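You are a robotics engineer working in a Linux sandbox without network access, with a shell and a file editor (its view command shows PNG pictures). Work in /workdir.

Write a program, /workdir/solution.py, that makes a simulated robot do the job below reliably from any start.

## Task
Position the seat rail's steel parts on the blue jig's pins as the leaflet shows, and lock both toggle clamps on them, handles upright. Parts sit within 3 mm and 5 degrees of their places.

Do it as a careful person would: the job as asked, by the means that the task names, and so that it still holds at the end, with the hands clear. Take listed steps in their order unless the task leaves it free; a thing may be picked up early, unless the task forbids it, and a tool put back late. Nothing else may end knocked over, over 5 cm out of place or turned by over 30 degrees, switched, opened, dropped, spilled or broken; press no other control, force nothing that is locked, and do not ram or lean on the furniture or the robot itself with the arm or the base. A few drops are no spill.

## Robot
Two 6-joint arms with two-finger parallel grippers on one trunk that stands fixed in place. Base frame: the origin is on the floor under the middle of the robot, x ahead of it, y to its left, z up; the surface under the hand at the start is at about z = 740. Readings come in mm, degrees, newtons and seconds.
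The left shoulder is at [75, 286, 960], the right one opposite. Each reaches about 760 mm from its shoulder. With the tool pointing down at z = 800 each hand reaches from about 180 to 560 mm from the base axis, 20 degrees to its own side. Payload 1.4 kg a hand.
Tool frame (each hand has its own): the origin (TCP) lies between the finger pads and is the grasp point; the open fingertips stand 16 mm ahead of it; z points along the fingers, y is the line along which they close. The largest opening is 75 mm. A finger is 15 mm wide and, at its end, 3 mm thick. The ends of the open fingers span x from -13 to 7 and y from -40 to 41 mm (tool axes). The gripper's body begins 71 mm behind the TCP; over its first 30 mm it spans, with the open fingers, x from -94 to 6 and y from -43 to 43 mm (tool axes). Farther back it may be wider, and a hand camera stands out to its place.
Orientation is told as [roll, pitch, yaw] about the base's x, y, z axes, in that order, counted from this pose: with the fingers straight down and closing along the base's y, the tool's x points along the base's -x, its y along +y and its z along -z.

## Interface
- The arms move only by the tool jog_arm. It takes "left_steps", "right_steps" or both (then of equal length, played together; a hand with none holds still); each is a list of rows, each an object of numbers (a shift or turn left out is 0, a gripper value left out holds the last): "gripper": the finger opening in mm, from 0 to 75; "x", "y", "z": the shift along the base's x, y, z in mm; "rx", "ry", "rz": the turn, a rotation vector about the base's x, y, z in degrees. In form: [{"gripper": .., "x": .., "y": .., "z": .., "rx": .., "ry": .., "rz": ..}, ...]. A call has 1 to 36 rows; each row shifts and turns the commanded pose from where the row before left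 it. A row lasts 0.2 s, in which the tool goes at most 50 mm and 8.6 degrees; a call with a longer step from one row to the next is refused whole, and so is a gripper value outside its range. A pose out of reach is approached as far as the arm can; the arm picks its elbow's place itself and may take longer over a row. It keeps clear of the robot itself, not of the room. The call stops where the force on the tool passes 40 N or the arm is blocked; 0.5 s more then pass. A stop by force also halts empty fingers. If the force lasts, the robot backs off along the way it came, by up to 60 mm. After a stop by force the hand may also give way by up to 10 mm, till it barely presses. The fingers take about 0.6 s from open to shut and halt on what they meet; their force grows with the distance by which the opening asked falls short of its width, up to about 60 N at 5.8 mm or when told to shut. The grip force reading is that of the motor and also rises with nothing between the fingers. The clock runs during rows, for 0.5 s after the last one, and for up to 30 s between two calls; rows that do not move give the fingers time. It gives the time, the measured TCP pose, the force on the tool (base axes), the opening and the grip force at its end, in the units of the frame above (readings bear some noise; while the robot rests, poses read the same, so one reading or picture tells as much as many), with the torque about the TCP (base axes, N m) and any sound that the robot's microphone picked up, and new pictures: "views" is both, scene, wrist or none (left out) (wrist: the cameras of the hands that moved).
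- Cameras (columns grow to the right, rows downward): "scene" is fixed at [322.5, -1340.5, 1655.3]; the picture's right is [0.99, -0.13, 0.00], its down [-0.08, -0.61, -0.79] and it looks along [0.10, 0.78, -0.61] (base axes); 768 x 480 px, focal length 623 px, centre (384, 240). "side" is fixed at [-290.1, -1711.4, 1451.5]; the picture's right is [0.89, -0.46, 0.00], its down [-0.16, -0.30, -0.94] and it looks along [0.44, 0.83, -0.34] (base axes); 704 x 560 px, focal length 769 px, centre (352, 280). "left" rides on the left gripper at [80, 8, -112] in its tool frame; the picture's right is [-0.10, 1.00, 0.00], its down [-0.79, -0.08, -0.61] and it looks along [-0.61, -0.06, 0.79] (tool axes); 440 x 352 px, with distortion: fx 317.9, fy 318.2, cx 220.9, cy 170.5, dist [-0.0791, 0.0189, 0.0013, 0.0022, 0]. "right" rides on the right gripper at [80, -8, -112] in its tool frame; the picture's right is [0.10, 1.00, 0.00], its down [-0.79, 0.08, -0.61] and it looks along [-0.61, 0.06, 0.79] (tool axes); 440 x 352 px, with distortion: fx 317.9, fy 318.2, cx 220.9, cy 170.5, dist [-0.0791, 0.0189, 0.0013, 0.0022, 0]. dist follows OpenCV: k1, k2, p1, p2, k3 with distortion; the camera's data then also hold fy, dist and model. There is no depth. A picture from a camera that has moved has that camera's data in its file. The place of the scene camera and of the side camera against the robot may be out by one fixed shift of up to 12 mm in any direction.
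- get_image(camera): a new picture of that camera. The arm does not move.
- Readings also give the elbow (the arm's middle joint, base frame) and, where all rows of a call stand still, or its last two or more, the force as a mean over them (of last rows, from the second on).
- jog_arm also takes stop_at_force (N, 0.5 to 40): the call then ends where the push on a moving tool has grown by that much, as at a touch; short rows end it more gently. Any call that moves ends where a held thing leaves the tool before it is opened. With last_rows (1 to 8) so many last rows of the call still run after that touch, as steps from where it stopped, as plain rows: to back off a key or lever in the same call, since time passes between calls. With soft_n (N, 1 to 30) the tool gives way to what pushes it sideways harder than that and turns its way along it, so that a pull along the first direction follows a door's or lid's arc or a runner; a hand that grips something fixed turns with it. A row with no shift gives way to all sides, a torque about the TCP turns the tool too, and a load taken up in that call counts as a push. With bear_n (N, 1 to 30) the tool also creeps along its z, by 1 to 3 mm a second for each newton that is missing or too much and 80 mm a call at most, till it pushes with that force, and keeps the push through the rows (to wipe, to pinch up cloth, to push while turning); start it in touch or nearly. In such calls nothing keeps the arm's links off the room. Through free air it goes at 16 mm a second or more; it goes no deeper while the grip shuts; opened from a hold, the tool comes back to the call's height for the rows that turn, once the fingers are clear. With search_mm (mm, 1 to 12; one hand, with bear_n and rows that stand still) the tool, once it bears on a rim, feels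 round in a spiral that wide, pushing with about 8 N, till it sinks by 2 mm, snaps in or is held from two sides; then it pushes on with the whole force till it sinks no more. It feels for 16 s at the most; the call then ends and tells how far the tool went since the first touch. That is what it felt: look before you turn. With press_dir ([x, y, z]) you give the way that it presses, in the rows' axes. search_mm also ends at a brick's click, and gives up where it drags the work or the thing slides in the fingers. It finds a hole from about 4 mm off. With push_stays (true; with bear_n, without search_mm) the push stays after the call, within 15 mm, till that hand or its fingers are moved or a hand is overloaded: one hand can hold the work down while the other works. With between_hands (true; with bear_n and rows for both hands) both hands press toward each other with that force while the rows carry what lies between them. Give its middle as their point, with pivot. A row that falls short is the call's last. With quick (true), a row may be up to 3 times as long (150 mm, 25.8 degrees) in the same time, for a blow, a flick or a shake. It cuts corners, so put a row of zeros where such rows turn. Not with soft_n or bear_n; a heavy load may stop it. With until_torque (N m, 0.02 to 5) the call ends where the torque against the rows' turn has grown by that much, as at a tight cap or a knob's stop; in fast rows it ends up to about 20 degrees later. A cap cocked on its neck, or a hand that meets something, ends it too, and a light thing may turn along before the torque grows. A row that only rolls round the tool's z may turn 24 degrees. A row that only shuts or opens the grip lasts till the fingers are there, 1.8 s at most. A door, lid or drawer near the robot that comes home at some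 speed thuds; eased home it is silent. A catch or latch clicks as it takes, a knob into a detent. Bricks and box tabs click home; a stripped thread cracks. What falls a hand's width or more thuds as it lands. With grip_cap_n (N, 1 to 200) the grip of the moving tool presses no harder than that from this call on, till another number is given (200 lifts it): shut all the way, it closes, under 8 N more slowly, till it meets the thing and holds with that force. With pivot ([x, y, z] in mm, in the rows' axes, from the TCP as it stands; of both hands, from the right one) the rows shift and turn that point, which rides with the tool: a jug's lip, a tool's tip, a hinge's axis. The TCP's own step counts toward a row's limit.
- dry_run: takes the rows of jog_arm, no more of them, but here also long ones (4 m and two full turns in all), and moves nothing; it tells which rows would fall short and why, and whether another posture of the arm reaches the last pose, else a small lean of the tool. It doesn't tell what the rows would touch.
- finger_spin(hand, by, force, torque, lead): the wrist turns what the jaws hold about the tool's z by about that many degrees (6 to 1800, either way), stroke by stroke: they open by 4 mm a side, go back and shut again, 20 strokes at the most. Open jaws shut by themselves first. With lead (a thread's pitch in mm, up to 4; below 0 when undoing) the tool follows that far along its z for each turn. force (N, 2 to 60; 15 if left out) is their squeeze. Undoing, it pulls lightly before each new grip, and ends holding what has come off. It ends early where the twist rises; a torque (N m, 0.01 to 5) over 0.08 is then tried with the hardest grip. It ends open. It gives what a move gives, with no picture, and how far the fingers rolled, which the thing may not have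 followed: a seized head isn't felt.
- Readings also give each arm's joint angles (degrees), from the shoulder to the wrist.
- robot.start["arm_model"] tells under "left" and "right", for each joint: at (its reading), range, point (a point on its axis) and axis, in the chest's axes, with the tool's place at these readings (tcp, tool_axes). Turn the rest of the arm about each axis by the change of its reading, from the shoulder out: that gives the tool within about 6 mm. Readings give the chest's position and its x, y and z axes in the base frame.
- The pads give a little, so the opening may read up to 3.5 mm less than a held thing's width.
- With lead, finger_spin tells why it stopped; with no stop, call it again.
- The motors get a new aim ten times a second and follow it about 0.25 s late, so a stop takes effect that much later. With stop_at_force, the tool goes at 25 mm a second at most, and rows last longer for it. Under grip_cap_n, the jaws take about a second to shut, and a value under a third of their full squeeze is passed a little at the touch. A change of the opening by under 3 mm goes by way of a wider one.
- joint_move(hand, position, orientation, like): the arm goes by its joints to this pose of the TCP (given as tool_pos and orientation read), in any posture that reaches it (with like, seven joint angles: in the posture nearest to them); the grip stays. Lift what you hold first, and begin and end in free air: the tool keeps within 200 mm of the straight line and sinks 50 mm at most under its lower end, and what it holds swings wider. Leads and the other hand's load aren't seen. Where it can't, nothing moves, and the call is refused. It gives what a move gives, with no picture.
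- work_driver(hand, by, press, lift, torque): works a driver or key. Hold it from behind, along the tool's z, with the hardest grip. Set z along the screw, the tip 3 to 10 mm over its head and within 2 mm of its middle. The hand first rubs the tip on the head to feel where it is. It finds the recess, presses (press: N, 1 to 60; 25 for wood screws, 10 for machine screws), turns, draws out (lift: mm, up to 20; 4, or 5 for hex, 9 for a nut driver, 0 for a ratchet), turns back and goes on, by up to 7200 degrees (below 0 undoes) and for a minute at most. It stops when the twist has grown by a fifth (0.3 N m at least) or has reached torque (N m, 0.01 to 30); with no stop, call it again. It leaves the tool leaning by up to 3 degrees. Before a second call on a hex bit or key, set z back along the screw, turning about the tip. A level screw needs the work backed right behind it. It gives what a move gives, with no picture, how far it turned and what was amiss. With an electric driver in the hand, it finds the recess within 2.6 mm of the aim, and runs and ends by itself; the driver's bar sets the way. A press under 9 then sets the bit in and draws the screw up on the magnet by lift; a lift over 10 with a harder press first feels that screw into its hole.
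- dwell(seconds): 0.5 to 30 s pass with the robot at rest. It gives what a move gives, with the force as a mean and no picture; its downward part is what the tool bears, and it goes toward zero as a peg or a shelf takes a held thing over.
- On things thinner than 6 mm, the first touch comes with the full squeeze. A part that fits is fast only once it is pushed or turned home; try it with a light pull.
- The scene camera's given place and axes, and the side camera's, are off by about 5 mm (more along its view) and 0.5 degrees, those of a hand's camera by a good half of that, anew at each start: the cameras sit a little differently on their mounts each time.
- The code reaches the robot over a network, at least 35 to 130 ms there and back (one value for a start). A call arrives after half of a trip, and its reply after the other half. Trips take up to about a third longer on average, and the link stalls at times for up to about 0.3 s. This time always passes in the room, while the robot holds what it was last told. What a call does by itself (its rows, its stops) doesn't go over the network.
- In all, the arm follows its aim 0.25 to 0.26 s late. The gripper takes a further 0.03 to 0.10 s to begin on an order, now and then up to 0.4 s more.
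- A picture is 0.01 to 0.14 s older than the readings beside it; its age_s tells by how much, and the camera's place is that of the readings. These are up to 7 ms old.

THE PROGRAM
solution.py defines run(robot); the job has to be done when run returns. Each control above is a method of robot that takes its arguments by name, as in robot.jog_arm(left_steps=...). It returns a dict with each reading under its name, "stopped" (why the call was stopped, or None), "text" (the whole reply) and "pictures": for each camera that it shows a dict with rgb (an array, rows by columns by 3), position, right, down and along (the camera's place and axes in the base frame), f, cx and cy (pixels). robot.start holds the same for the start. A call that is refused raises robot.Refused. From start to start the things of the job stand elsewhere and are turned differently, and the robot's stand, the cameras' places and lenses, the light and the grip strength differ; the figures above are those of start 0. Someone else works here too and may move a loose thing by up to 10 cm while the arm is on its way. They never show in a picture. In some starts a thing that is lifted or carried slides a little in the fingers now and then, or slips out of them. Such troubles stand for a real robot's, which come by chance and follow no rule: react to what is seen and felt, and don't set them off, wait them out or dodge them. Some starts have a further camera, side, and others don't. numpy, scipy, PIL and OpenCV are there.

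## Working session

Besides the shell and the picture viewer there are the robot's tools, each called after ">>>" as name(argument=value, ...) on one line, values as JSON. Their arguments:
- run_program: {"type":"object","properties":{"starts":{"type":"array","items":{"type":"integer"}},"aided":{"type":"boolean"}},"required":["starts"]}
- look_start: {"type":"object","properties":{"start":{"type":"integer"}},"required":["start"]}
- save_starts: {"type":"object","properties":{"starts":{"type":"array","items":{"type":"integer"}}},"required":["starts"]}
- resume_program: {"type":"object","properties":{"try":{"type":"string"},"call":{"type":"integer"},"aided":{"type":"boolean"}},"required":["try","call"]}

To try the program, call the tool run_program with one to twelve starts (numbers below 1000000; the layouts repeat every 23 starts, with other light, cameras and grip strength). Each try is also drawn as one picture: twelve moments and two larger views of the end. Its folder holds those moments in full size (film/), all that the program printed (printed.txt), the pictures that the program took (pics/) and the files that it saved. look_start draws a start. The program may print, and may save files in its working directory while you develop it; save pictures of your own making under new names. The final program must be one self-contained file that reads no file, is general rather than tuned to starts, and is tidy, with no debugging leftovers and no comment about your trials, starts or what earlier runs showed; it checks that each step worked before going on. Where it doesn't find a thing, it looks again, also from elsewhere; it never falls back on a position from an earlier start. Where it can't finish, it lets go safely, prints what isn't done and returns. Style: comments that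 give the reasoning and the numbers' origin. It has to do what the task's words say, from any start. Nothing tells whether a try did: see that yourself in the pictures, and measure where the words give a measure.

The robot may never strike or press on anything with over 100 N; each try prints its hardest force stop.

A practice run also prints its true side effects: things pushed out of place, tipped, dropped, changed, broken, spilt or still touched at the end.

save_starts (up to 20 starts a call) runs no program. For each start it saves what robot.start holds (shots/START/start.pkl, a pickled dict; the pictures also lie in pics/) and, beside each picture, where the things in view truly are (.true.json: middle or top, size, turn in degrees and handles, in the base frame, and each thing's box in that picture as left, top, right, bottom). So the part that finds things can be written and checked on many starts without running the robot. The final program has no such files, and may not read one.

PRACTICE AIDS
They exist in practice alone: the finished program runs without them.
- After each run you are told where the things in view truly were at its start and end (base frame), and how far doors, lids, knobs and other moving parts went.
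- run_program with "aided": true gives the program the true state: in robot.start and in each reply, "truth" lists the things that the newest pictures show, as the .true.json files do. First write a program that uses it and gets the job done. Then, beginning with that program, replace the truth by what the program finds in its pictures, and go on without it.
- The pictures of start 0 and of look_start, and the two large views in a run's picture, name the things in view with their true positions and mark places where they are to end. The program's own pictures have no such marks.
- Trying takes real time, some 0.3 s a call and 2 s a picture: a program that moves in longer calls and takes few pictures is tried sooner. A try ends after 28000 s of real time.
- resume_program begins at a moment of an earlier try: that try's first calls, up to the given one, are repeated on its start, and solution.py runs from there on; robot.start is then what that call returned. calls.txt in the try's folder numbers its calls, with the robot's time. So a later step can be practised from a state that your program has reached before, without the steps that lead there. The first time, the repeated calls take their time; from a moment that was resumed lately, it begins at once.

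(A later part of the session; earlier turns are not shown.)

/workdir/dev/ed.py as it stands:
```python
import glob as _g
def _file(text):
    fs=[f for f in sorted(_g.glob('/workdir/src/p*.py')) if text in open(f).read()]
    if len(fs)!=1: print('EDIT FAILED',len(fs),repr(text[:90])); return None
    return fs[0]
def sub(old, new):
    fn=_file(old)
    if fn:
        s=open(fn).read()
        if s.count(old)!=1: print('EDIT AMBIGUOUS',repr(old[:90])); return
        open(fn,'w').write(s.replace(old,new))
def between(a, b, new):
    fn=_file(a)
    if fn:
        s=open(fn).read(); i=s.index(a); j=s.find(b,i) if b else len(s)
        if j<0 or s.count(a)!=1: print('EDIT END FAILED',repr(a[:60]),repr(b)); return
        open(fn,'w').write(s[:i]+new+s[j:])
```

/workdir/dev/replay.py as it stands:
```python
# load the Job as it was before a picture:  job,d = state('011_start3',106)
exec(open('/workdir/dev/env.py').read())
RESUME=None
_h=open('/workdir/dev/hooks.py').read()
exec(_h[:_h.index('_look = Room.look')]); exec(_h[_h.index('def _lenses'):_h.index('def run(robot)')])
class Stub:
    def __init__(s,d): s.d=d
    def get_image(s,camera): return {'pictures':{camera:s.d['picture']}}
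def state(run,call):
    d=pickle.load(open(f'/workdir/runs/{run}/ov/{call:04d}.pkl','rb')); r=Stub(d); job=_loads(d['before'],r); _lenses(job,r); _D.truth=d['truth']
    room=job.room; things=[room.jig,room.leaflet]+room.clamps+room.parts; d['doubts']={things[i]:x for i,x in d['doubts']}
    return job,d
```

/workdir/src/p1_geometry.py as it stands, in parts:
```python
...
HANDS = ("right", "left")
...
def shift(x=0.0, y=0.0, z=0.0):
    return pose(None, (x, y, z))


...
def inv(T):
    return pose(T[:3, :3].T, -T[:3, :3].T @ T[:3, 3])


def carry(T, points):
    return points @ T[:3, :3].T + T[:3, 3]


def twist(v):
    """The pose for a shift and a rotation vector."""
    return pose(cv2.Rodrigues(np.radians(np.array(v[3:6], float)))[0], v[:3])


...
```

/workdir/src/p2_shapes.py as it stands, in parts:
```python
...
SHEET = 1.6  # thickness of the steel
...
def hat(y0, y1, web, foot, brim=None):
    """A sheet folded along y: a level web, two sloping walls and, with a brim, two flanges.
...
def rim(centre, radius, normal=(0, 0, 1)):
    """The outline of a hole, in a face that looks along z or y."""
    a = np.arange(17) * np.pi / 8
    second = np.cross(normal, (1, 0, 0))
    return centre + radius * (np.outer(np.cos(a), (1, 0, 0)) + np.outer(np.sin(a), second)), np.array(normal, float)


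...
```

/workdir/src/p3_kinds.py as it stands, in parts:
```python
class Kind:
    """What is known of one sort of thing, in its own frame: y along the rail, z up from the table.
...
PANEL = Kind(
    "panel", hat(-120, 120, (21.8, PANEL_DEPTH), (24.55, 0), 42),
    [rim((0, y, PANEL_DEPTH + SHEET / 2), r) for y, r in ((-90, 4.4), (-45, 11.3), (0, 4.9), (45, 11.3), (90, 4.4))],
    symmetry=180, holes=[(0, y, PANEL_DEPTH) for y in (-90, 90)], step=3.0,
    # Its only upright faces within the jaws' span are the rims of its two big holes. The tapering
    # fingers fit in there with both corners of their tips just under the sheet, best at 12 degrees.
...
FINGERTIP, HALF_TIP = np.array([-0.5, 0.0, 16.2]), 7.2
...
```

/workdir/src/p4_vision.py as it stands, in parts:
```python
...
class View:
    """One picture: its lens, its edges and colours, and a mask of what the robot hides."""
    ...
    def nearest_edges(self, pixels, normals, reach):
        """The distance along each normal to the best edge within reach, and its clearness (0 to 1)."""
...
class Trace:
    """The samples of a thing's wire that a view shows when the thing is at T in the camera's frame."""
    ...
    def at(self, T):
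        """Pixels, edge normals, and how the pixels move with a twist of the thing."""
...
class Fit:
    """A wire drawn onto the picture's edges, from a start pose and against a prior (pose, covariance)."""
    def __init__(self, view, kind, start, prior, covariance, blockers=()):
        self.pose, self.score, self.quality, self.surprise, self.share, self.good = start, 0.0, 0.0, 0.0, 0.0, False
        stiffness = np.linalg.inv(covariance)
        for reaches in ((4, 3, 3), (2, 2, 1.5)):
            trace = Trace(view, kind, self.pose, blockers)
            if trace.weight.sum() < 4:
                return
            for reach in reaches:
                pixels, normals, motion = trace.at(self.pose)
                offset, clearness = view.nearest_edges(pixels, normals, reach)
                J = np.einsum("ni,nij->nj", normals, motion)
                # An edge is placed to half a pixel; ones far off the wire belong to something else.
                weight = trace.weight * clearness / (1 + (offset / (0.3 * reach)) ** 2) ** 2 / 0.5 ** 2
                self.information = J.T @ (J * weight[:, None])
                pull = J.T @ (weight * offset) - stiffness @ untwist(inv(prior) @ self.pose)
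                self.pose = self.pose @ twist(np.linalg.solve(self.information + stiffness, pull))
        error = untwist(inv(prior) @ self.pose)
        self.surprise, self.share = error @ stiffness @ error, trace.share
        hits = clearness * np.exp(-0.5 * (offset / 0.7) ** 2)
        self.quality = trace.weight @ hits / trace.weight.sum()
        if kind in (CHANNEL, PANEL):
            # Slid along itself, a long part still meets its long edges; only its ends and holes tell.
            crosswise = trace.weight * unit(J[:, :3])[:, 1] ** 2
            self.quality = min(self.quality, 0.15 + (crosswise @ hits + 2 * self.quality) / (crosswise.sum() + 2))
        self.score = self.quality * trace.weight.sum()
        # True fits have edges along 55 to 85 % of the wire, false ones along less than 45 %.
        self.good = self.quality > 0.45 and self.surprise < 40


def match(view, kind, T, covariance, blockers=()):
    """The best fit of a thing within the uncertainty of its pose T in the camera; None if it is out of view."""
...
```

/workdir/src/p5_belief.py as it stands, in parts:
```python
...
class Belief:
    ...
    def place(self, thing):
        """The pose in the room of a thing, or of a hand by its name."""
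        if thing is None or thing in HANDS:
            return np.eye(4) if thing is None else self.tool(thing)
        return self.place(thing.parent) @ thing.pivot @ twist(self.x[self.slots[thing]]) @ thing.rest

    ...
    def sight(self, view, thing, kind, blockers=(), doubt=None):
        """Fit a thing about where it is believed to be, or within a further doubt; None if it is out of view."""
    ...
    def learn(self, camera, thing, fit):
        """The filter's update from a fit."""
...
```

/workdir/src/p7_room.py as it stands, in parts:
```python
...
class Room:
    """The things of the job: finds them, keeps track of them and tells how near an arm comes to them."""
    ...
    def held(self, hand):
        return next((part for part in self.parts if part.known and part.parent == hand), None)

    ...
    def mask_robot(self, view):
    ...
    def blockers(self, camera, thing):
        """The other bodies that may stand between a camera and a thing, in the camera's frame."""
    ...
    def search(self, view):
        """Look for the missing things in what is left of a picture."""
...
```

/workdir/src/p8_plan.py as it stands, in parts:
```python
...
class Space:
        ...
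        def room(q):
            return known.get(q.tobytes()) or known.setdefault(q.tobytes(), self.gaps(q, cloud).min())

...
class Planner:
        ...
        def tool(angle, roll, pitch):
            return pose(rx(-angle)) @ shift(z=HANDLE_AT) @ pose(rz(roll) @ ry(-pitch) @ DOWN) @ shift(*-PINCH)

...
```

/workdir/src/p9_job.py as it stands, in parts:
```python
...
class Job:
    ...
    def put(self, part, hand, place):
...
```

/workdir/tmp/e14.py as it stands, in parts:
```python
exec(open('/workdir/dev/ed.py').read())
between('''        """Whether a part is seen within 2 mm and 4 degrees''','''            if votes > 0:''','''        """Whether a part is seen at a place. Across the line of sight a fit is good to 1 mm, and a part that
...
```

View /workdir/tmp/ov.png

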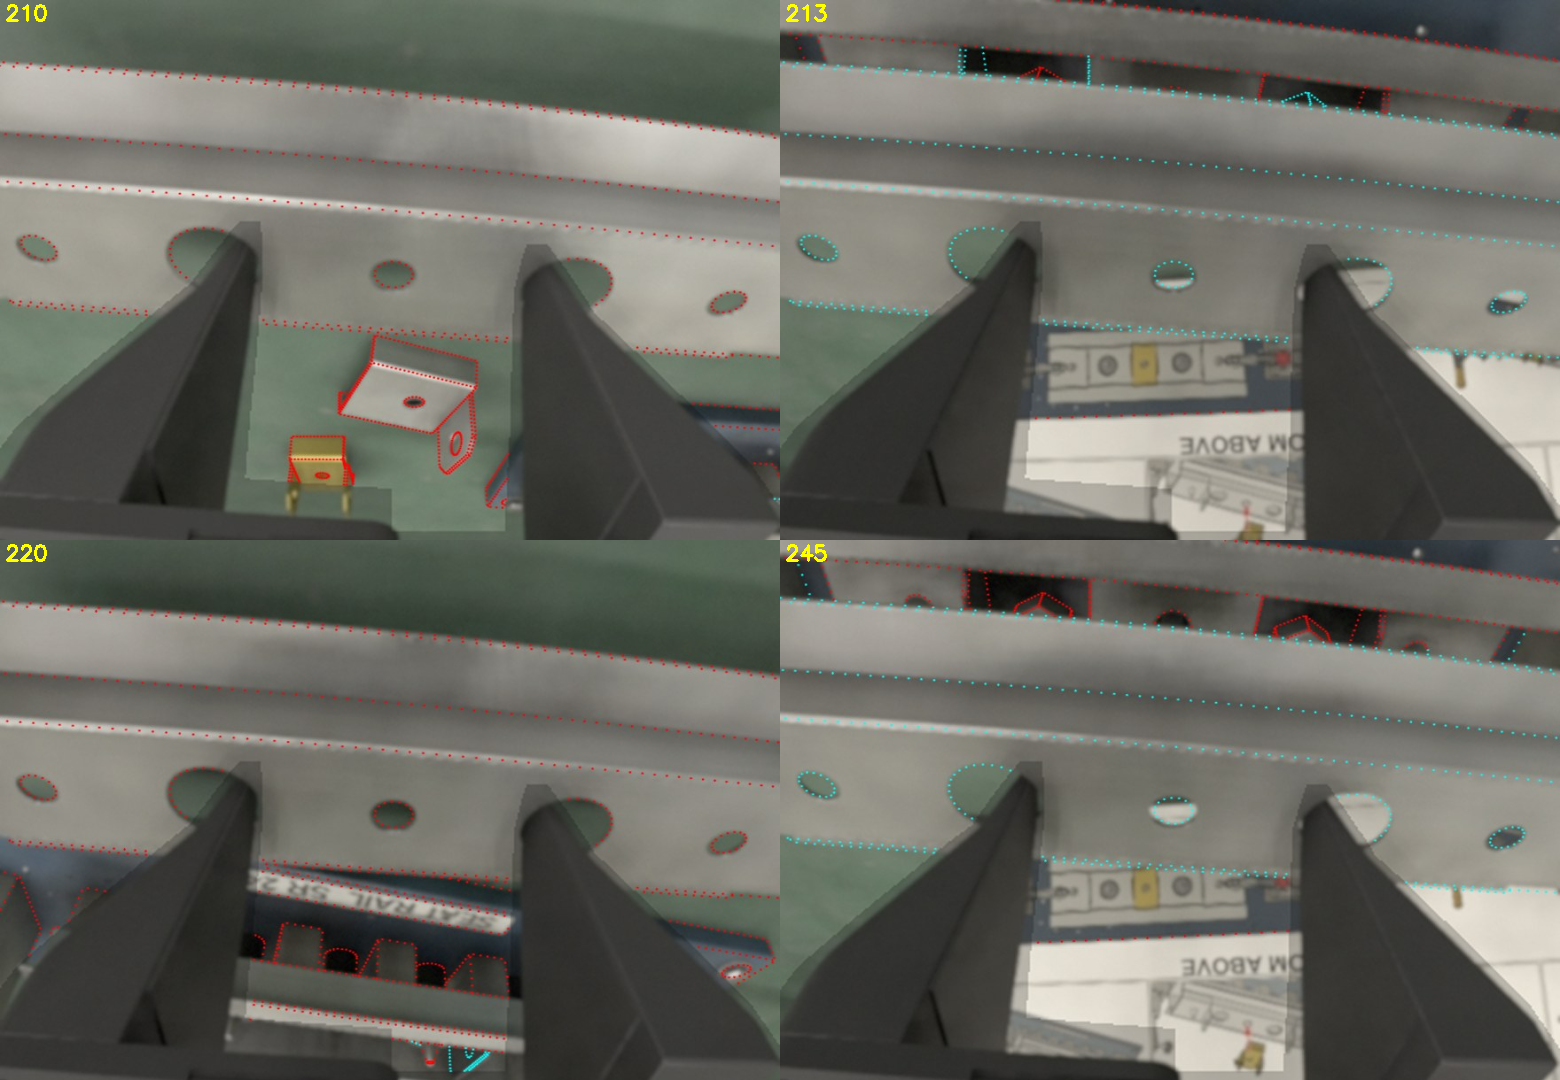

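```bash
cd /workdir && cat > tmp/k4.py <<'E'
exec(open('/workdir/dev/replay.py').read())
for run,c in (('037_start52',213),('037_start52',245),('037_start47',229),('037_start53',None)):
    if c is None:
        import re; c=int(re.match(r'\[ *(\d+)',[l for l in open(f'runs/{run}/dev.txt') if 'panel*' in l][1])[1])
    job,d=state(run,c); room=job.room; b=job.belief; part=room.held(d['camera'])
    view=View(d['camera'],d['picture']); room.mask_robot(view)
    f=b.sight(view,part,part.kind,room.blockers(view.camera,part)); print(run,c,f.quality,f.surprise)
    tr=Trace(view,part.kind,f.pose); px,n,m=tr.at(f.pose); off,cl=view.nearest_edges(px,n,1.5); off3,cl3=view.nearest_edges(px,n,3); hits=cl*np.exp(-.5*(off/.7)**2)
    key=np.where(np.abs(tr.ways[:,1:2])>.999,tr.points[:,[0,2]].round(1),99); 
    for k in np.unique(key,axis=0):
        s=(key==k).all(1); print('  ',k,s.sum(),'w',tr.weight[s].sum().round(1),'hit',hits[s].mean().round(2),'clear',cl[s].mean().round(2),'|off|',np.abs(off[s]).mean().round(2),'off3',np.median(off3[s]*np.sign(n[s,1])).round(2),cl3[s].mean().round(2))
E
OMP_NUM_THREADS=1 python3 tmp/k4.py
```

```text
037_start52 213 0.41459683638516714 2.1303762144164855
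   [-42.   0.] 58 w 58.0 hit 0.53 clear 0.96 |off| 0.79 off3 0.79 0.98
   [-42.    1.6] 57 w 20.0 hit 0.25 clear 0.68 |off| 0.75 off3 -1.4 0.98
   [-24.6   1.6] 64 w 64.0 hit 0.41 clear 0.74 |off| 0.83 off3 -0.69 0.75
   [-21.8  15.4] 60 w 21.0 hit 0.05 clear 0.28 |off| 0.63 off3 -1.85 0.79
   [21.8 15.4] 54 w 54.0 hit 0.13 clear 0.35 |off| 0.55 off3 1.91 0.84
   [42.   1.6] 53 w 53.0 hit 0.66 clear 0.86 |off| 0.46 off3 0.02 0.86
   [99. 99.] 79 w 69.2 hit 0.51 clear 0.76 |off| 0.51 off3 0.08 0.87
037_start52 245 0.4256424277461698 3.503306774329941
   [-42.   0.] 57 w 57.0 hit 0.41 clear 0.76 |off| 0.71 off3 1.22 0.97
   [-42.    1.6] 57 w 20.0 hit 0.43 clear 0.83 |off| 0.74 off3 -1.08 0.97
   [-24.6   1.6] 64 w 64.0 hit 0.51 clear 0.76 |off| 0.68 off3 -0.59 0.76
   [-21.8  15.4] 60 w 21.0 hit 0.03 clear 0.21 |off| 0.57 off3 -2.09 0.76
   [21.8 15.4] 56 w 56.0 hit 0.05 clear 0.27 |off| 0.6 off3 1.92 0.8
   [42.   1.6] 55 w 55.0 hit 0.71 clear 0.85 |off| 0.36 off3 -0.07 0.86
   [99. 99.] 81 w 71.1 hit 0.55 clear 0.8 |off| 0.52 off3 0.25 0.91
037_start47 229 0.4462480696330663 0.7635522904973142
   [-42.    1.6] 56 w 56.0 hit 0.72 clear 0.92 |off| 0.46 off3 0.09 0.94
   [-21.8  15.4] 58 w 58.0 hit 0.23 clear 0.34 |off| 0.48 off3 -0.03 0.65
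   [21.8 15.4] 64 w 22.4 hit 0.54 clear 0.81 |off| 0.55 off3 -0.62 0.81
   [24.6  1.6] 67 w 67.0 hit 0.66 clear 0.73 |off| 0.3 off3 0.03 0.74
   [42.  0.] 61 w 61.0 hit 0.07 clear 0.71 |off| 1.29 off3 1.69 0.97
   [42.   1.6] 61 w 21.4 hit 0.88 clear 0.98 |off| 0.29 off3 -0.29 0.98
   [99. 99.] 83 w 71.7 hit 0.37 clear 0.69 |off| 0.7 off3 0.81 0.85
037_start53 240 0.6007270350836006 1.0760589925965798
   [-42.   0.] 62 w 62.0 hit 0.32 clear 0.67 |off| 0.67 off3 1.24 0.98
   [-42.    1.6] 62 w 21.7 hit 0.72 clear 0.99 |off| 0.53 off3 0.14 0.99
   [-24.6   1.6] 69 w 69.0 hit 0.86 clear 0.9 |off| 0.18 off3 -0.12 0.9
   [-21.8  15.4] 65 w 22.8 hit 0.61 clear 0.88 |off| 0.6 off3 -0.56 0.88
   [21.8 15.4] 59 w 59.0 hit 0.36 clear 0.57 |off| 0.65 off3 1.88 0.93
   [42.   1.6] 57 w 57.0 hit 0.89 clear 0.96 |off| 0.23 off3 0.05 0.96
   [99. 99.] 84 w 70.8 hit 0.51 clear 0.88 |off| 0.72 off3 0.55 0.92
```

```bash
cd /workdir && cat > tmp/e15.py <<'E'
exec(open('/workdir/dev/ed.py').read())
sub('''        stiffness = np.linalg.inv(covariance)
        for reaches in ((4, 3, 3), (2, 2, 1.5)):
''','''        stiffness = np.linalg.inv(covariance)
        # A true edge lies within 0.7 pixels of the wire or, from close by, within the wire's own 0.5 mm.
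        near = np.clip(0.5 * view.focal[0] / np.linalg.norm(carry(start, kind.wire.points.mean(0))), 0.7, 1.2)
        for reaches in ((4, 3, 3), (2, 2, 1.5 if near < 0.9 else 2)):
''')
sub("np.exp(-0.5 * (offset / 0.7) ** 2)","np.exp(-0.5 * (offset / near) ** 2)")
E
cat > tmp/k5.py <<'E'
exec(open('/workdir/dev/replay.py').read())
import re,collections
R=collections.defaultdict(list)
for run in sys.argv[1:]:
    calls=[int(re.match(r'\[ *(\d+)',l)[1]) for l in open(f'runs/{run}/dev.txt') if ' look ' in l and ('*' in l or 'NOFIT' in l)]
    for c in calls[::2]:
        job,d=state(run,c); room=job.room; b=job.belief; part=room.held(d['camera'])
        if not part: continue
        view=View(d['camera'],d['picture']); room.mask_robot(view); bl=room.blockers(view.camera,part)
        f=b.sight(view,part,part.kind,bl,Room.SLID)
        if f is None: continue
        b.learn(view.camera,part,f); T=inv(b.tool(view.camera))@room.place(part); row=[f.quality]
        for off in ([5,0,0,0,0,0],[0,0,5,0,0,0],[0,0,0,0,20,0],[25,0,0,0,0,0]):
            P=shift(*FINGERTIP); b.put(part,P@twist(off)@inv(P)@T,[.4]*3+[.5]*3,parent=view.camera,pivot=P)
            g=b.sight(view,part,part.kind,bl,Room.SLID if off[0]>10 else None); row.append(g.quality*(g.surprise<40) if g else 0)
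        R[part.kind.name].append(row)
for k,v in R.items():
    v=np.array(v); print(k,len(v),'true',np.percentile(v[:,0],[0,10,50]),'false 50/90/max',*[np.percentile(v[:,i],[50,90,100]) for i in range(1,5)])
E
RUNS="037_start52 037_start47 037_start53 037_start58 037_start59"; OMP_NUM_THREADS=1 python3 tmp/k5.py $RUNS > tmp/o1.txt 2>&1 & sleep 6; python3 tmp/e15.py; OMP_NUM_THREADS=1 python3 tmp/k5.py $RUNS > tmp/o2.txt 2>&1; wait; cat tmp/o1.txt; echo; cat tmp/o2.txt
```

```text
channel 11 true [0.6 0.6 0.7] false 50/90/max [0.3 0.5 0.5] [0.  0.5 0.5] [0.1 0.2 0.2] [0.3 0.3 0.4]
bulkhead 19 true [0.5 0.6 0.7] false 50/90/max [0.3 0.4 0.4] [0.7 0.7 0.7] [0.2 0.4 0.5] [0.3 0.4 0.5]
nut 19 true [0.3 0.6 0.8] false 50/90/max [0.3 0.3 0.4] [0.6 0.7 0.8] [0.3 0.4 0.5] [0.3 0.5 0.6]
panel 46 true [0.4 0.4 0.4] false 50/90/max [0.2 0.2 0.3] [0.4 0.4 0.4] [0.1 0.1 0.1] [0.2 0.2 0.3]
seat bracket 15 true [0.6 0.6 0.7] false 50/90/max [0.4 0.5 0.6] [0.6 0.7 0.8] [0.3 0.4 0.4] [0.3 0.5 0.6]
belt bracket 9 true [0.6 0.6 0.7] false 50/90/max [0.3 0.5 0.5] [0.6 0.7 0.7] [0.4 0.5 0.5] [0.2 0.3 0.3]

channel 11 true [0.6 0.7 0.8] false 50/90/max [0.4 0.5 0.6] [0.  0.6 0.6] [0.2 0.2 0.3] [0.3 0.4 0.4]
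bulkhead 19 true [0.6 0.7 0.8] false 50/90/max [0.4 0.4 0.5] [0.7 0.8 0.8] [0.3 0.5 0.6] [0.3 0.5 0.7]
nut 19 true [0.5 0.6 0.8] false 50/90/max [0.3 0.4 0.5] [0.7 0.8 0.9] [0.4 0.5 0.6] [0.4 0.6 0.8]
panel 46 true [0.5 0.5 0.5] false 50/90/max [0.2 0.3 0.3] [0.4 0.5 0.5] [0.1 0.2 0.2] [0.2 0.3 0.3]
seat bracket 15 true [0.6 0.7 0.7] false 50/90/max [0.4 0.5 0.7] [0.7 0.8 0.8] [0.3 0.5 0.5] [0.3 0.5 0.6]
belt bracket 9 true [0.7 0.7 0.8] false 50/90/max [0.5 0.6 0.6] [0.7 0.8 0.8] [0.5 0.6 0.6] [0.3 0.4 0.5]
```

```bash
cd /workdir && grep -n "SETBACK\|next_move\|!!" runs/037_start68/dev.txt | cut -c1-260 | head -24; echo; for s in 46 55 58 59; do echo "== $s"; grep "SETBACK\|!!" runs/037_start$s/dev.txt | grep -v click | cut -c1-220; done
```

```text
43:[  41    138s] next_move [370.8 245.9 739.9] -> 17.7 channel left grip(w-43 pitch-14 askew[-1.  0. -0.] way[0. 0. 1.]) table[368.8 284.9 740. ]@-122 (0 calls, cpu 13.5)
75:[  65    228s] next_move [366.3 286.  740.1] -> 6.2 channel left grip(w-43 pitch10) jig[ 0.  0. 34.]@180 (0 calls, cpu 0.9)
126:[ 105    372s] next_move [ 249.1 -147.6  739.8] -> 7.6 bulkhead left grip(w1.6 pitch-10) jig[ 0.  45.  35.6]@0 (0 calls, cpu 4.1)
133:[ 109    389s] pick SETBACK the bulkhead isn't where it was
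187:[ 163    582s] next_move [198.6 -28.9 739.9] -> 18.3 bulkhead right grip(w1.6 pitch49 askew[-14.  -0.  17.] way[-0.  -0.4  0.9]) jig[ 0.  45.  35.6]@0 (0 calls, cpu 30.0)
192:[ 167    632s]     !! None | right hand out of reach, approached as far as the arm can: row 23 (row 23: the arm would meet the robot's body; short by 4.0 mm and 1.0 degrees) / right joints allow a turn about the tool's z of: [200.0, -40.0]
193:[ 168    633s]   travel SETBACK the right arm didn't get where it was sent
194:[ 168    633s] pick SETBACK the right arm didn't get where it was sent
197:[ 168    633s] next_move [198.6 -28.9 739.9] -> 22.8 bulkhead right grip(w1.6 pitch-30 askew[21. -1.  5.] way[ 0.  -0.3  0.9]) table[ 238.6 -172.5  740. ]@-87 (0 calls, cpu 34.6)
202:[ 172    684s]     !! None | right hand out of reach, approached as far as the arm can: row 17 (row 17: the arm would meet the robot's body; short by 3.0 mm and 1.0 degrees) / right joints allow a turn about the tool's z of: [10.0, -230.0]
205:[ 176    687s]       !! None | right hand out of reach, approached as far as the arm can: row 2 (row 2: the arm would meet the robot's body; short by 3.0 mm and 1.0 degrees) / right joints allow a turn about the tool's z of: [20.0, -150.0]
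229:[ 195    746s] next_move [ 238.6 -171.7  740. ] -> 2.6 bulkhead left grip(w1.6 pitch20) jig[ 0.  45.  35.6]@0 (0 calls, cpu 4.9)
269:[ 225    851s] next_move SETBACK no way to move the bulkhead is within reach
272:[ 225    851s] next_move SETBACK no way to move the bulkhead is within reach
275:[ 225    851s] next_move SETBACK no way to move the bulkhead is within reach
278:[ 225    851s] next_move SETBACK no way to move the bulkhead is within reach
281:[ 225    851s] next_move SETBACK no way to move the bulkhead is within reach
284:[ 225    851s] next_move SETBACK no way to move the bulkhead is within reach
287:[ 225    851s] next_move SETBACK no way to move the bulkhead is within reach
290:[ 225    851s] next_move SETBACK no way to move the bulkhead is within reach
293:[ 225    851s] next_move SETBACK no way to move the bulkhead is within reach
296:[ 225    851s] next_move SETBACK no way to move the bulkhead is within reach
299:[ 225    851s] next_move SETBACK no way to move the bulkhead is within reach
302:[ 225    851s] next_move SETBACK no way to move the bulkhead is within reach

== 46
[  61    198s] pick SETBACK the channel isn't where it was
[  63    203s] pick SETBACK the channel isn't where it was
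== 55
[ 128    434s] pick SETBACK the nut wasn't gripped well
[ 134    446s] pick SETBACK the nut isn't where it was
[ 181    611s]     !! stopped in row 19 (left hand): the held thing left the tool; the commanded pose is now the measured one | left joints allow a turn about the tool's z of: [80.0, -160.0] / heard: thud
[ 182    612s]   travel SETBACK stopped in row 19 (left hand): the held thing left the tool; the commanded pose is now the measured one
[ 182    612s] put SETBACK stopped in row 19 (left hand): the held thing left the tool; the commanded pose is now the measured one
== 58
[ 218    722s] put SETBACK the nut sits in the fingers otherwise than planned
== 59
[  69    231s] pick SETBACK the bulkhead isn't where it was
[ 299    982s]   settle SETBACK the left arm won't come to rest at its aim
[ 299    982s] pick SETBACK the left arm won't come to rest at its aim
```

```bash
cd /workdir && cp tmp/src_bak5/p4_vision.py src/p4_vision.py && cat > tmp/k6.py <<'E'
exec(open('/workdir/dev/replay.py').read())
np.set_printoptions(precision=2)
import re
V=[]
for run in ['037_start%d'%s for s in (52,47,53,58,59,46,94,50,51,55,57)]:
    L=open(f'runs/{run}/dev.txt').read().split('\n')
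    calls=[int(re.match(r'\[ *(\d+)',l)[1]) for l in L if ' look ' in l and 'panel*' in l][:3:2]+[int(re.match(r'\[ *(\d+)',l)[1]) for l in L if ' look ' in l and re.search(r'panel q\S+ sh(1.0|0.9)',l)][-2:]
    for c in calls:
        job,d=state(run,c); room=job.room; b=job.belief; part=next(p for p in room.parts if p.kind is PANEL)
        if not part.known: continue
        view=View(d['camera'],d['picture']); room.mask_robot(view); bl=room.blockers(view.camera,part)
        f=b.sight(view,part,part.kind,bl,Room.SLID)
        if f and f.quality>.38: V.append((view,f.pose,bl,part.parent in HANDS))
held=np.array([v[3] for v in V]); print(len(V),held.sum())
def model(p):
    w,h,ft,br,R,y1,r1,r0=p
    return Kind("panel", hat(-120, 120, (w, h), (ft, 0), br),[rim((0, y, h + SHEET / 2), r) for y, r in ((-90, r1), (-y1, R), (0, r0), (y1, R), (90, r1))],symmetry=180,step=3.0)
cov=np.diag([1.5,1.5,1.5,.7,.7,.7])**2
def qs(p):
    k=model(p); return np.array([Fit(v,k,T,T,cov,bl).quality for v,T,bl,_ in V])
p=np.array([21.8,13.8,24.55,42,11.3,45,4.4,4.9]); best=qs(p); print(p,best[held].mean(),best[held].min(),best[~held].mean(),flush=True)
for step in (.5,.5,.25):
    for i in range(len(p)):
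        for s in (1,-1):
            while True:
                t=p.copy(); t[i]+=s*step; q=qs(t)
                if q.mean()>best.mean()+.001: p,best=t,q
                else: break
    print(p,best[held].mean(),best[held].min(),best[~held].mean(),best[~held].min(),flush=True)
E
OMP_NUM_THREADS=1 timeout 550 python3 tmp/k6.py & W=220 dev/lg 037_start68 105 112; W=220 dev/lg 037_start55 120 136;  W=220 dev/lg 037_start55 176 190; W=220 dev/lg 037_start46 57 66; wait
```

```text
[105] look left: jig q0.76 sh0.4 s5; chann q0.74 sh0.9 s3 e[9 -4.5 -0.2] -0d tilt1/0
[105] seated True channel [0 0 0 0 0 0.]
[105] next_move [249.1 -147.6 739.8] -> 7.6 bulkhead left grip(w1.6 pitch-10) jig[0 45 35.6]@0
[105] pick bulkhead left grip(w1.6 pitch-10)
[107] look left: jig q0.77 sh0.2 s5; bulkh q0.86 sh1.0 s5 e[7.7 -3.9 -0 ] 0d tilt0/0
[109] look left: jig q0.77 sh0.1 s4 missing ['bulk']
[109] pick SETBACK the bulkhead isn't where it was
[109] back_off
[111] look left: jig q0.81 sh0.4 s1 missing ['bulk']
[120] look right: jig q0.77 sh0.4 s0; nut q0.80 sh1.0 s1 e[-11.7 3.1 -0.5] -1d tilt0/0
[122] look right: jig q0.76 sh0.4 s2
[127] grip 0 cap 200 -> 0.0 40.5N
[128] grip 33 cap 200 -> 33.0 0.1N
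[128] pick SETBACK the nut wasn't gripped well
[128] back_off
[132] next_move [386.2 -260.9 739.8] -> 11.5 nut right grip(w19 pitch30) jig[0 45 37.2]@-60
[132] pick nut right grip(w19 pitch30)
[134] look right: jig q0.83 sh0.4 s1 missing ['nut']
[134] pick SETBACK the nut isn't where it was
[134] back_off
[136] look right: jig q0.77 sh0.3 s3; nut q0.84 sh1.0 s0 e[-12.1 2.3 -0.2] 1d tilt0/0
[177] grip 0 cap 200 -> 18.4 54.0N
[179] look left: jig q0.61 sh0.1 s3; nut* q0.61 sh0.6 s1 e[-12.5 3.8 -0.3] 0d tilt1/2
[179] put nut left table[389.2 66.8 740 ]@-116
[181] !! stopped in row 19 (left hand): the held thing left the tool; the commanded pose is now the measured one | left joints allow a turn about the tool's z of: [80.0, -160.0] / heard: thud
[182] anchor [0.1 -0 0 -0.1 -0.1 0.6]
[182] put SETBACK stopped in row 19 (left hand): the held thing left the tool; the commanded pose is now the measured one
[182] back_off
[184] look left: jig q0.71 sh0.1 s2; nut q0.91 sh1.0 s0 e[-12.7 3.3 -0.2] -2d tilt0/0
[186] look left: jig q0.80 sh0.5 s0
[186] next_move [390.4 41.5 740 ] -> 8.7 nut right grip(w19 pitch30) jig[0 45 37.2]@0
[186] pick nut right grip(w19 pitch30)
[189] look right: jig q0.74 sh0.2 s3; nut q0.77 sh1.0 s1 e[-12.7 3.4 -0.3] -1d tilt0/0
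[57] look left: jig q0.75 sh0.3 s1; seat q0.76 sh1.0 s2 e[-7.6 -1.1 0.4] -0d tilt0/0
[57] next_move [569 273.3 740.1] -> 13.1 channel left grip(w-43 pitch10) table[385.3 123.5 740 ]@-107
[57] pick channel left grip(w-43 pitch10)
[59] look left: chann q0.76 sh0.7 s3 e[-5 -1.8 -0 ] 0d tilt0/0
[61] look left: 
[61] pick SETBACK the channel isn't where it was
[61] back_off
[61] next_move [569 273.2 740.1] -> 16.1 channel left grip(w-43 pitch10) table[385.3 123.5 740 ]@-107
[61] pick channel left grip(w-43 pitch10)
[63] look left: missing ['chan']
[63] pick SETBACK the channel isn't where it was
[63] back_off
[65] look left: jig q0.83 sh0.0 s0; chann q0.75 sh1.0 s0 e[-3.9 -2.9 -0.1] -1d tilt0/0
44 22
[21.8  13.8  24.55 42.   11.3  45.    4.4   4.9 ] 0.5609635381081994 0.4506536622231354 0.6934361748970598
[21.8  13.8  25.05 41.5  11.3  45.    4.4   5.4 ] 0.635190834909886 0.48608522384471275 0.6913743101876791 0.47923739262899545
[22.8  13.8  25.05 41.5  11.3  45.    4.4   5.4 ] 0.6907151263628543 0.5585657753589565 0.6765399596268403 0.49960059003286944
[22.8  14.05 24.8  41.5  11.3  45.    4.4   5.4 ] 0.6955780919373438 0.5880735791950464 0.6822171901627441 0.5037996227933147
```

```bash
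cd /workdir; ls; wc -l src/*; cat dev/build.sh; cat src/p3*
```

```text
dev
pics
runs
shots
solution.py
src
start0
tmp
   156 src/p1_geometry.py
   125 src/p2_shapes.py
   200 src/p3_kinds.py
   242 src/p4_vision.py
   143 src/p5_belief.py
   124 src/p6_arm.py
   222 src/p7_room.py
   411 src/p8_plan.py
   376 src/p9_job.py
  1999 total
#!/bin/bash
# build.sh            dev build     build.sh TRY CALL   dev build that resumes     build.sh final
cd /workdir
cat src/p*.py > solution.py
if [ "$1" != final ]; then
  if [ -n "$1" ]; then echo "RESUME = ('$1', $2)" >> solution.py; else echo "RESUME = None" >> solution.py; fi
  cat dev/hooks.py $3 >> solution.py
fi
python3 -m py_compile solution.py && rm -rf __pycache__
class Kind:
    """What is known of one sort of thing, in its own frame: y along the rail, z up from the table.

    colour: which colour map marks it. symmetry: the turn that leaves it looking the same.
    holes: the lower mouths of the holes that have to meet the pins.
    """

    def __init__(self, name, solids, curves=(), colour="steel", symmetry=360, holes=(), pinches=(), step=2.0, marks=None, fringe=None):
        self.name, self.colour, self.pinches = name, colour, pinches
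        self.turns = [pose(rz(angle)) for angle in range(0, 360, symmetry)]
        self.holes = np.array(holes, float)
        self.body = Body(solids)
        self.wire = Wire(self.body, curves, step)
        self.skin = self.body.skin(3 * step)
        volumes = [hull.volume for hull in self.body.hulls]
        self.weight = 7.7e-5 * sum(volumes)  # newtons, of steel
        self.centre = np.average([V.mean(0) for V in solids], axis=0, weights=volumes)
        # How far off (mm and degrees) it may be when it has only been noticed on the table, or nudged.
        # A long thing looks much the same when shifted along itself.
        size = (self.body.high - self.body.low)[:2]
        self.spread = np.r_[np.minimum(4 + size ** 2 / 2000, 30), 0.3, 0.1, 0.1, 1 + 270 / self.body.radius]
        # For the search: spots that show its colour, and spots of bare table round it.
        self.marks = RANDOM.permutation(self.skin if marks is None else marks)[:60]
        (x0, y0, _), (x1, y1, _) = self.body.low - 2 - 2 * step, self.body.high + 2 + 2 * step
        corners = np.array([(x0, y0, 0), (x1, y0, 0), (x1, y1, 0), (x0, y1, 0)])
        self.fringe = np.vstack(np.linspace(corners, np.roll(corners, 1, 0), 10, endpoint=False)) if fringe is None else fringe


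class Pinch(NamedTuple):
    """Where the fingertips can hold a part."""

    spot: tuple  # between the fingertips, at the height of their lower corners
    axis: float  # the turn of the closing axis from y
    width: float  # below 0, the jaws spread to hold
    skew: float  # the jaws may come this much askew and lean by half that; closing, they square the part to themselves
    cost: float = 0.0  # how much worse it is than the part's best pinch
    pitches: tuple = tuple(range(-30, 51, 10))  # of the hand, about the closing axis
    in_holes: bool = False
    sloping: bool = False  # on faces that wedge the part out of the jaws, so that only friction holds it


def through(x, y, z, radius):
    """A hole in an upright sheet whose middle is at y."""
    return [rim((x, y, z), radius, (0, s, 0)) for s in (-1, 1)]


# All sizes below were measured by fitting these wire models to close pictures.
BLOCK_TOP, LONG_TIP, SHORT_TIP = 34.0, 90.0, 58.0
CHANNEL_DEPTH, PANEL_DEPTH, SKIRT = 24.2, 13.8, 11.2  # from underside to underside

JIG = Kind(
    "jig",
    [box(-61, 61, -204, 204, 0, 12.1)]
    + both_ends([box(-22.7, 22.7, y - 9, y + 9, 12.1, BLOCK_TOP) for y in (22, 67, 108)]
                + [box(-23.4, 23.4, 143.5, 193, 12.1, 73.5)])
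    + [lathe(y, [(8.05, 12.1), (8.05, 29.2)]) for y in (-90, -45, 0, 45, 90)]
    + [lathe(y, [(r, 29.2), (r, 78), (1.5, LONG_TIP)]) for y, r in ((-90, 5), (0, 4), (90, 5))]
    + [lathe(y, [(5, 29.2), (5, 47.5), (1.5, SHORT_TIP)]) for y in (-45, 45)],
    [(np.array([[x, y, 12.3] for x, y in ((-58.4, -65.4), (-58.4, 65.4), (-44, 65.4), (-44, -65.4), (-58.4, -65.4))]),
      np.array([0, 0, 1.0]))]  # the label
    + [rim((x, y, 13.2), 6.8) for x in (-47.7, 47.7) for y in (-191.2, 191.2)],  # the bolts
    colour="blue", step=4.0, marks=[(x, y, 12) for x in (-54, -36, 36, 54) for y in range(-196, 197, 28)])

CHANNEL = Kind(
    "channel", hat(-120, 120, (26.45, 0), (28.9, CHANNEL_DEPTH), 42.1),
    [rim((0, y, SHEET / 2), r) for y, r in ((-90, 4.9), (-45, 6.75), (0, 6.75), (45, 6.75), (90, 4.9))],
    symmetry=180, holes=[(0, -90, 0), (0, 90, 0)], step=3.0,
    # Too wide for the jaws: they spread against the inner walls instead.
    pinches=[Pinch((0, y, 9), 90, -43, 8) for y in (0, 22)])

PANEL = Kind(
    "panel", hat(-120, 120, (21.8, PANEL_DEPTH), (24.55, 0), 42),
    [rim((0, y, PANEL_DEPTH + SHEET / 2), r) for y, r in ((-90, 4.4), (-45, 11.3), (0, 4.9), (45, 11.3), (90, 4.4))],
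    symmetry=180, holes=[(0, y, PANEL_DEPTH) for y in (-90, 90)], step=3.0,
    # Its only upright faces within the jaws' span are the rims of its two big holes. The tapering
    # fingers fit in there with both corners of their tips just under the sheet, best at 12 degrees.
    pinches=[Pinch((0, 0, 12 - 0.19 * pitch), 0, 71, 0, abs(pitch - 12) / 10, (pitch,), in_holes=True) for pitch in (0, 6, 12, 17)]
    + [Pinch((0, 0, 4.5), 90, 47, 8, 4, sloping=True)])

BULKHEAD = Kind(
    "bulkhead",
    [box(-24.3, 24.3, -15.9, 18.8, 0, SHEET), ear(18.8, 20.4, 24.3, 0, 22.4, 5.9)],
    [rim((0, 0, SHEET / 2), 5.4)] + through(0, 19.6, 12.8, 4.9),
    colour="dark", holes=[(0, 0, 0)],
    pinches=[Pinch((x, 19.6, 8), 0, SHEET, 45) for x in (-4, 0, 4)] + [Pinch((0, 18, 3.5), 90, 48.6, 5, 2)])

NUT = Kind(
    "nut", [lathe(0, [(10.9, 0), (10.9, 9.6)], sides=6)], [rim((0, 0, 9.6), 4.85)],
    symmetry=60, holes=[(0, 0, 0)], pinches=[Pinch((0, 0, 2.5), 0, 19, 25)], step=1.5)

SEAT = Kind(
    "seat bracket", hat(-20, 29.5, (23.6, SKIRT), (26.1, 0)) + [ear(-21.6, -20, 16.7, 10.6, 39.2, 5.9)],
    [rim((0, 0, SKIRT + SHEET / 2), 4.6)] + through(0, -20.8, 29, 5.2),
    holes=[(0, 0, SKIRT)],
    pinches=[Pinch((0, -20.8, 19), 0, SHEET, 45), Pinch((0, -20.8, 17), 90, 33.4, 5, 2), Pinch((0, 2, 3), 90, 51, 15, 4, sloping=True)])

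BELT = Kind(
    "belt bracket", hat(-14.9, 14.9, (23.5, SKIRT), (25.8, 0)) + both_ends([ear(14.9, 16.5, 12.5, 10.6, 34.8, 5.8)]),
    [rim((0, 0, SKIRT + SHEET / 2), 3.7)] + through(0, -15.7, 24.8, 4.4) + through(0, 15.7, 24.8, 4.4),
    colour="yellow", symmetry=180, holes=[(0, 0, SKIRT)],
    pinches=[Pinch((0, 0, 15), 0, 33, 20), Pinch((0, 15.7, 22), 0, SHEET, 45, 1), Pinch((0, 15.7, 16), 90, 25, 5, 2),
             Pinch((0, 0, 3), 90, 50, 15, 4, sloping=True)])


def on_board(spots):
    """Points of the leaflet from (across, up its face); it leans back by 29.6 degrees from its foot line."""
    return np.array([(0.494 * up, across, 0.869 * up) for across, up in spots])


LEAFLET = Kind(
    "leaflet", [np.vstack([on_board(itertools.product((-213, 213), (0, 305))) + (d, 0, 0) for d in (0, 1.5)])],
    [(on_board([(-10, 19.5), (-193.4, 19.5), (-193.4, 74.3), (-10, 74.3), (-10, 19.5)]), np.array([-0.869, 0, 0.494]))],  # its dark plan view
    colour="white", step=7.0, marks=on_board(itertools.product(range(-200, 201, 50), (8, 100, 190, 295))),
    fringe=np.vstack([on_board(itertools.product((-230, 230), range(0, 200, 25))), [(-18, y, 0) for y in range(-210, 211, 30)]]))

# The leaflet's order, and each part's places as (pin, height, turn, the pin's tip): bulkheads
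# with their walls outward, seat brackets with their lugs toward the middle.
PANEL_Z = BLOCK_TOP + CHANNEL_DEPTH + SHEET
BRACKET_Z = PANEL_Z + PANEL_DEPTH + SHEET - SKIRT
STEPS = [
    (CHANNEL, [(0, BLOCK_TOP, 0, LONG_TIP)]),
    (BULKHEAD, [(45, BLOCK_TOP + SHEET, 0, SHORT_TIP), (-45, BLOCK_TOP + SHEET, 180, SHORT_TIP)]),
    (NUT, [(45, BLOCK_TOP + 2 * SHEET, 0, SHORT_TIP), (-45, BLOCK_TOP + 2 * SHEET, 0, SHORT_TIP)]),
    (PANEL, [(0, PANEL_Z, 0, LONG_TIP)]),
    (SEAT, [(90, BRACKET_Z, 0, LONG_TIP), (-90, BRACKET_Z, 180, LONG_TIP)]),
    (BELT, [(0, BRACKET_Z, 0, LONG_TIP)]),
]

# A toggle clamp's moving parts when locked, about its axle: grip, lever, arm, spindle and pad.
CLAMP = Kind(
    "clamp", [lathe(0, [(7.5, 53), (8.6, 96), (5, 98.5)]), box(-6.3, 6.3, -7, 7, 9, 53), box(-6.5, 6.5, -64.5, -14, -4.5, 4.5),
              lathe(-55, [(2.4, -22), (2.4, 15)]), lathe(-55, [(8.5, -30), (8.5, -22)])], step=2.5)
CLAMP_FOOT = Body([slab(12, [(-17, -35), (26, -35), (-9, 9), (15, 9)])])
CLAMP_AXLES = [pose(rz(turn)) @ shift(0, 165, 108) for turn in (0, 180)]
CLAMP_OPEN = 88.0  # from upright, outward
HANDLE, HANDLE_AT = 17.0, 80.0  # the grip's thickness, and its middle from the axle
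PINCH = np.array([-3.0, 0.0, 6.0])  # the spot between the pads that holds it

# The robot's own shelf under its shoulders, and 8 mm round it: the robot refuses to come within 6 mm.
SHELF = Body([box(-88, 168, -438, 438, 792, 868)])

# The gripper in the tool frame. A finger is a wedge: (z, back, front, thickness) from the tip up.
FINGER_LEVELS = [(16.2, -7.7, 6.7, 2.4), (-10, -32, 6, 7.5), (-48, -72, 5, 25), (-60, -88, 4.6, 26.5)]
FINGER = [np.array([[x, y, z] for z, back, front, thick in pair for x in (back, front) for y in (0, thick)])
          for pair in zip(FINGER_LEVELS, FINGER_LEVELS[1:])]
FINGERTIP, HALF_TIP = np.array([-0.5, 0.0, 16.2]), 7.2
PALM = Body([box(-94, 6, -43, 43, -84, -60), box(-94, -70, -18, 18, -114, -84)])


def balls(points, radius):
    return np.c_[points, np.broadcast_to(radius, len(points))]


def carry_balls(T, cloud):
    return balls(carry(T, cloud[:, :3]), cloud[:, 3])


# For the clearance tests the hand is a cloud of balls (x, y, z, radius). The farther from the
# fingertips, the less exact is the model, and the more room the balls add to it.
FINGER_BALLS = np.vstack([balls(Body([V]).skin(step), room) for V, step, room in zip(FINGER, (5, 9, 20), (0, 1.5, 4))])
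BODY_BALLS = np.vstack([balls(PALM.skin(15), 5), balls(np.linspace((-44, 0, -110), (-44, 0, -185), 4), 37),  # palm and motors
                        balls(np.linspace((0, 0, -122), (65, 0, -122), 6), 14), balls([(87, -8, -122), (87, 8, -122)], 23)])  # the camera on its stalk
ROUGH_BALLS = np.array([(-35, 0, -50, 90), (-44, 0, -160, 55), (20, 0, -122, 30), (80, 0, -122, 40)])  # a hand that is kept well away from


def camera_mount(hand):
    """The hand camera in the tool frame, from the robot's data sheet."""
    s = SIDE[hand]
    U, _, Vt = np.linalg.svd(np.c_[[0.1 * s, 1, 0], [-0.79, 0.08 * s, -0.61], [-0.61, 0.06 * s, 0.79]])
    return pose(U @ Vt, (80, -8 * s, -112))


MOUNT = {hand: camera_mount(hand) for hand in HANDS}


def finger_pair(points, gap):
    """Points or balls of one finger, for both at this opening."""
    across = np.arange(points.shape[1]) == 1
    out = points + across * gap / 2
    return [out, np.where(across, -out, out)]


def clearance(body, T, cloud):
    """How near a cloud of balls comes to a body at T."""
    return (body.distance(carry(inv(T), cloud[:, :3])) - cloud[:, 3]).min(initial=math.inf)


@functools.lru_cache(maxsize=64)
def hand_balls(gap):
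    return np.vstack(finger_pair(FINGER_BALLS, gap) + [BODY_BALLS])


def link_balls(hand, q):
    """Six balls each for the arm's column, upper arm and forearm, and one for the wrist's motor."""
    shoulder, elbow, end, wrist = arm_points(hand, q)
    links = (((60, -300 * SIDE[hand], 895), shoulder, 48), (shoulder, elbow, 40), (elbow, end, 42))
    motor = wrist + rz(SIDE[hand] * q[0]) @ ry(q[1] + q[2] + q[3]) @ (-60, 0, 0)
    return np.vstack([balls(np.linspace(a, b, 6), r) for a, b, r in links] + [np.append(motor, 45)])
```

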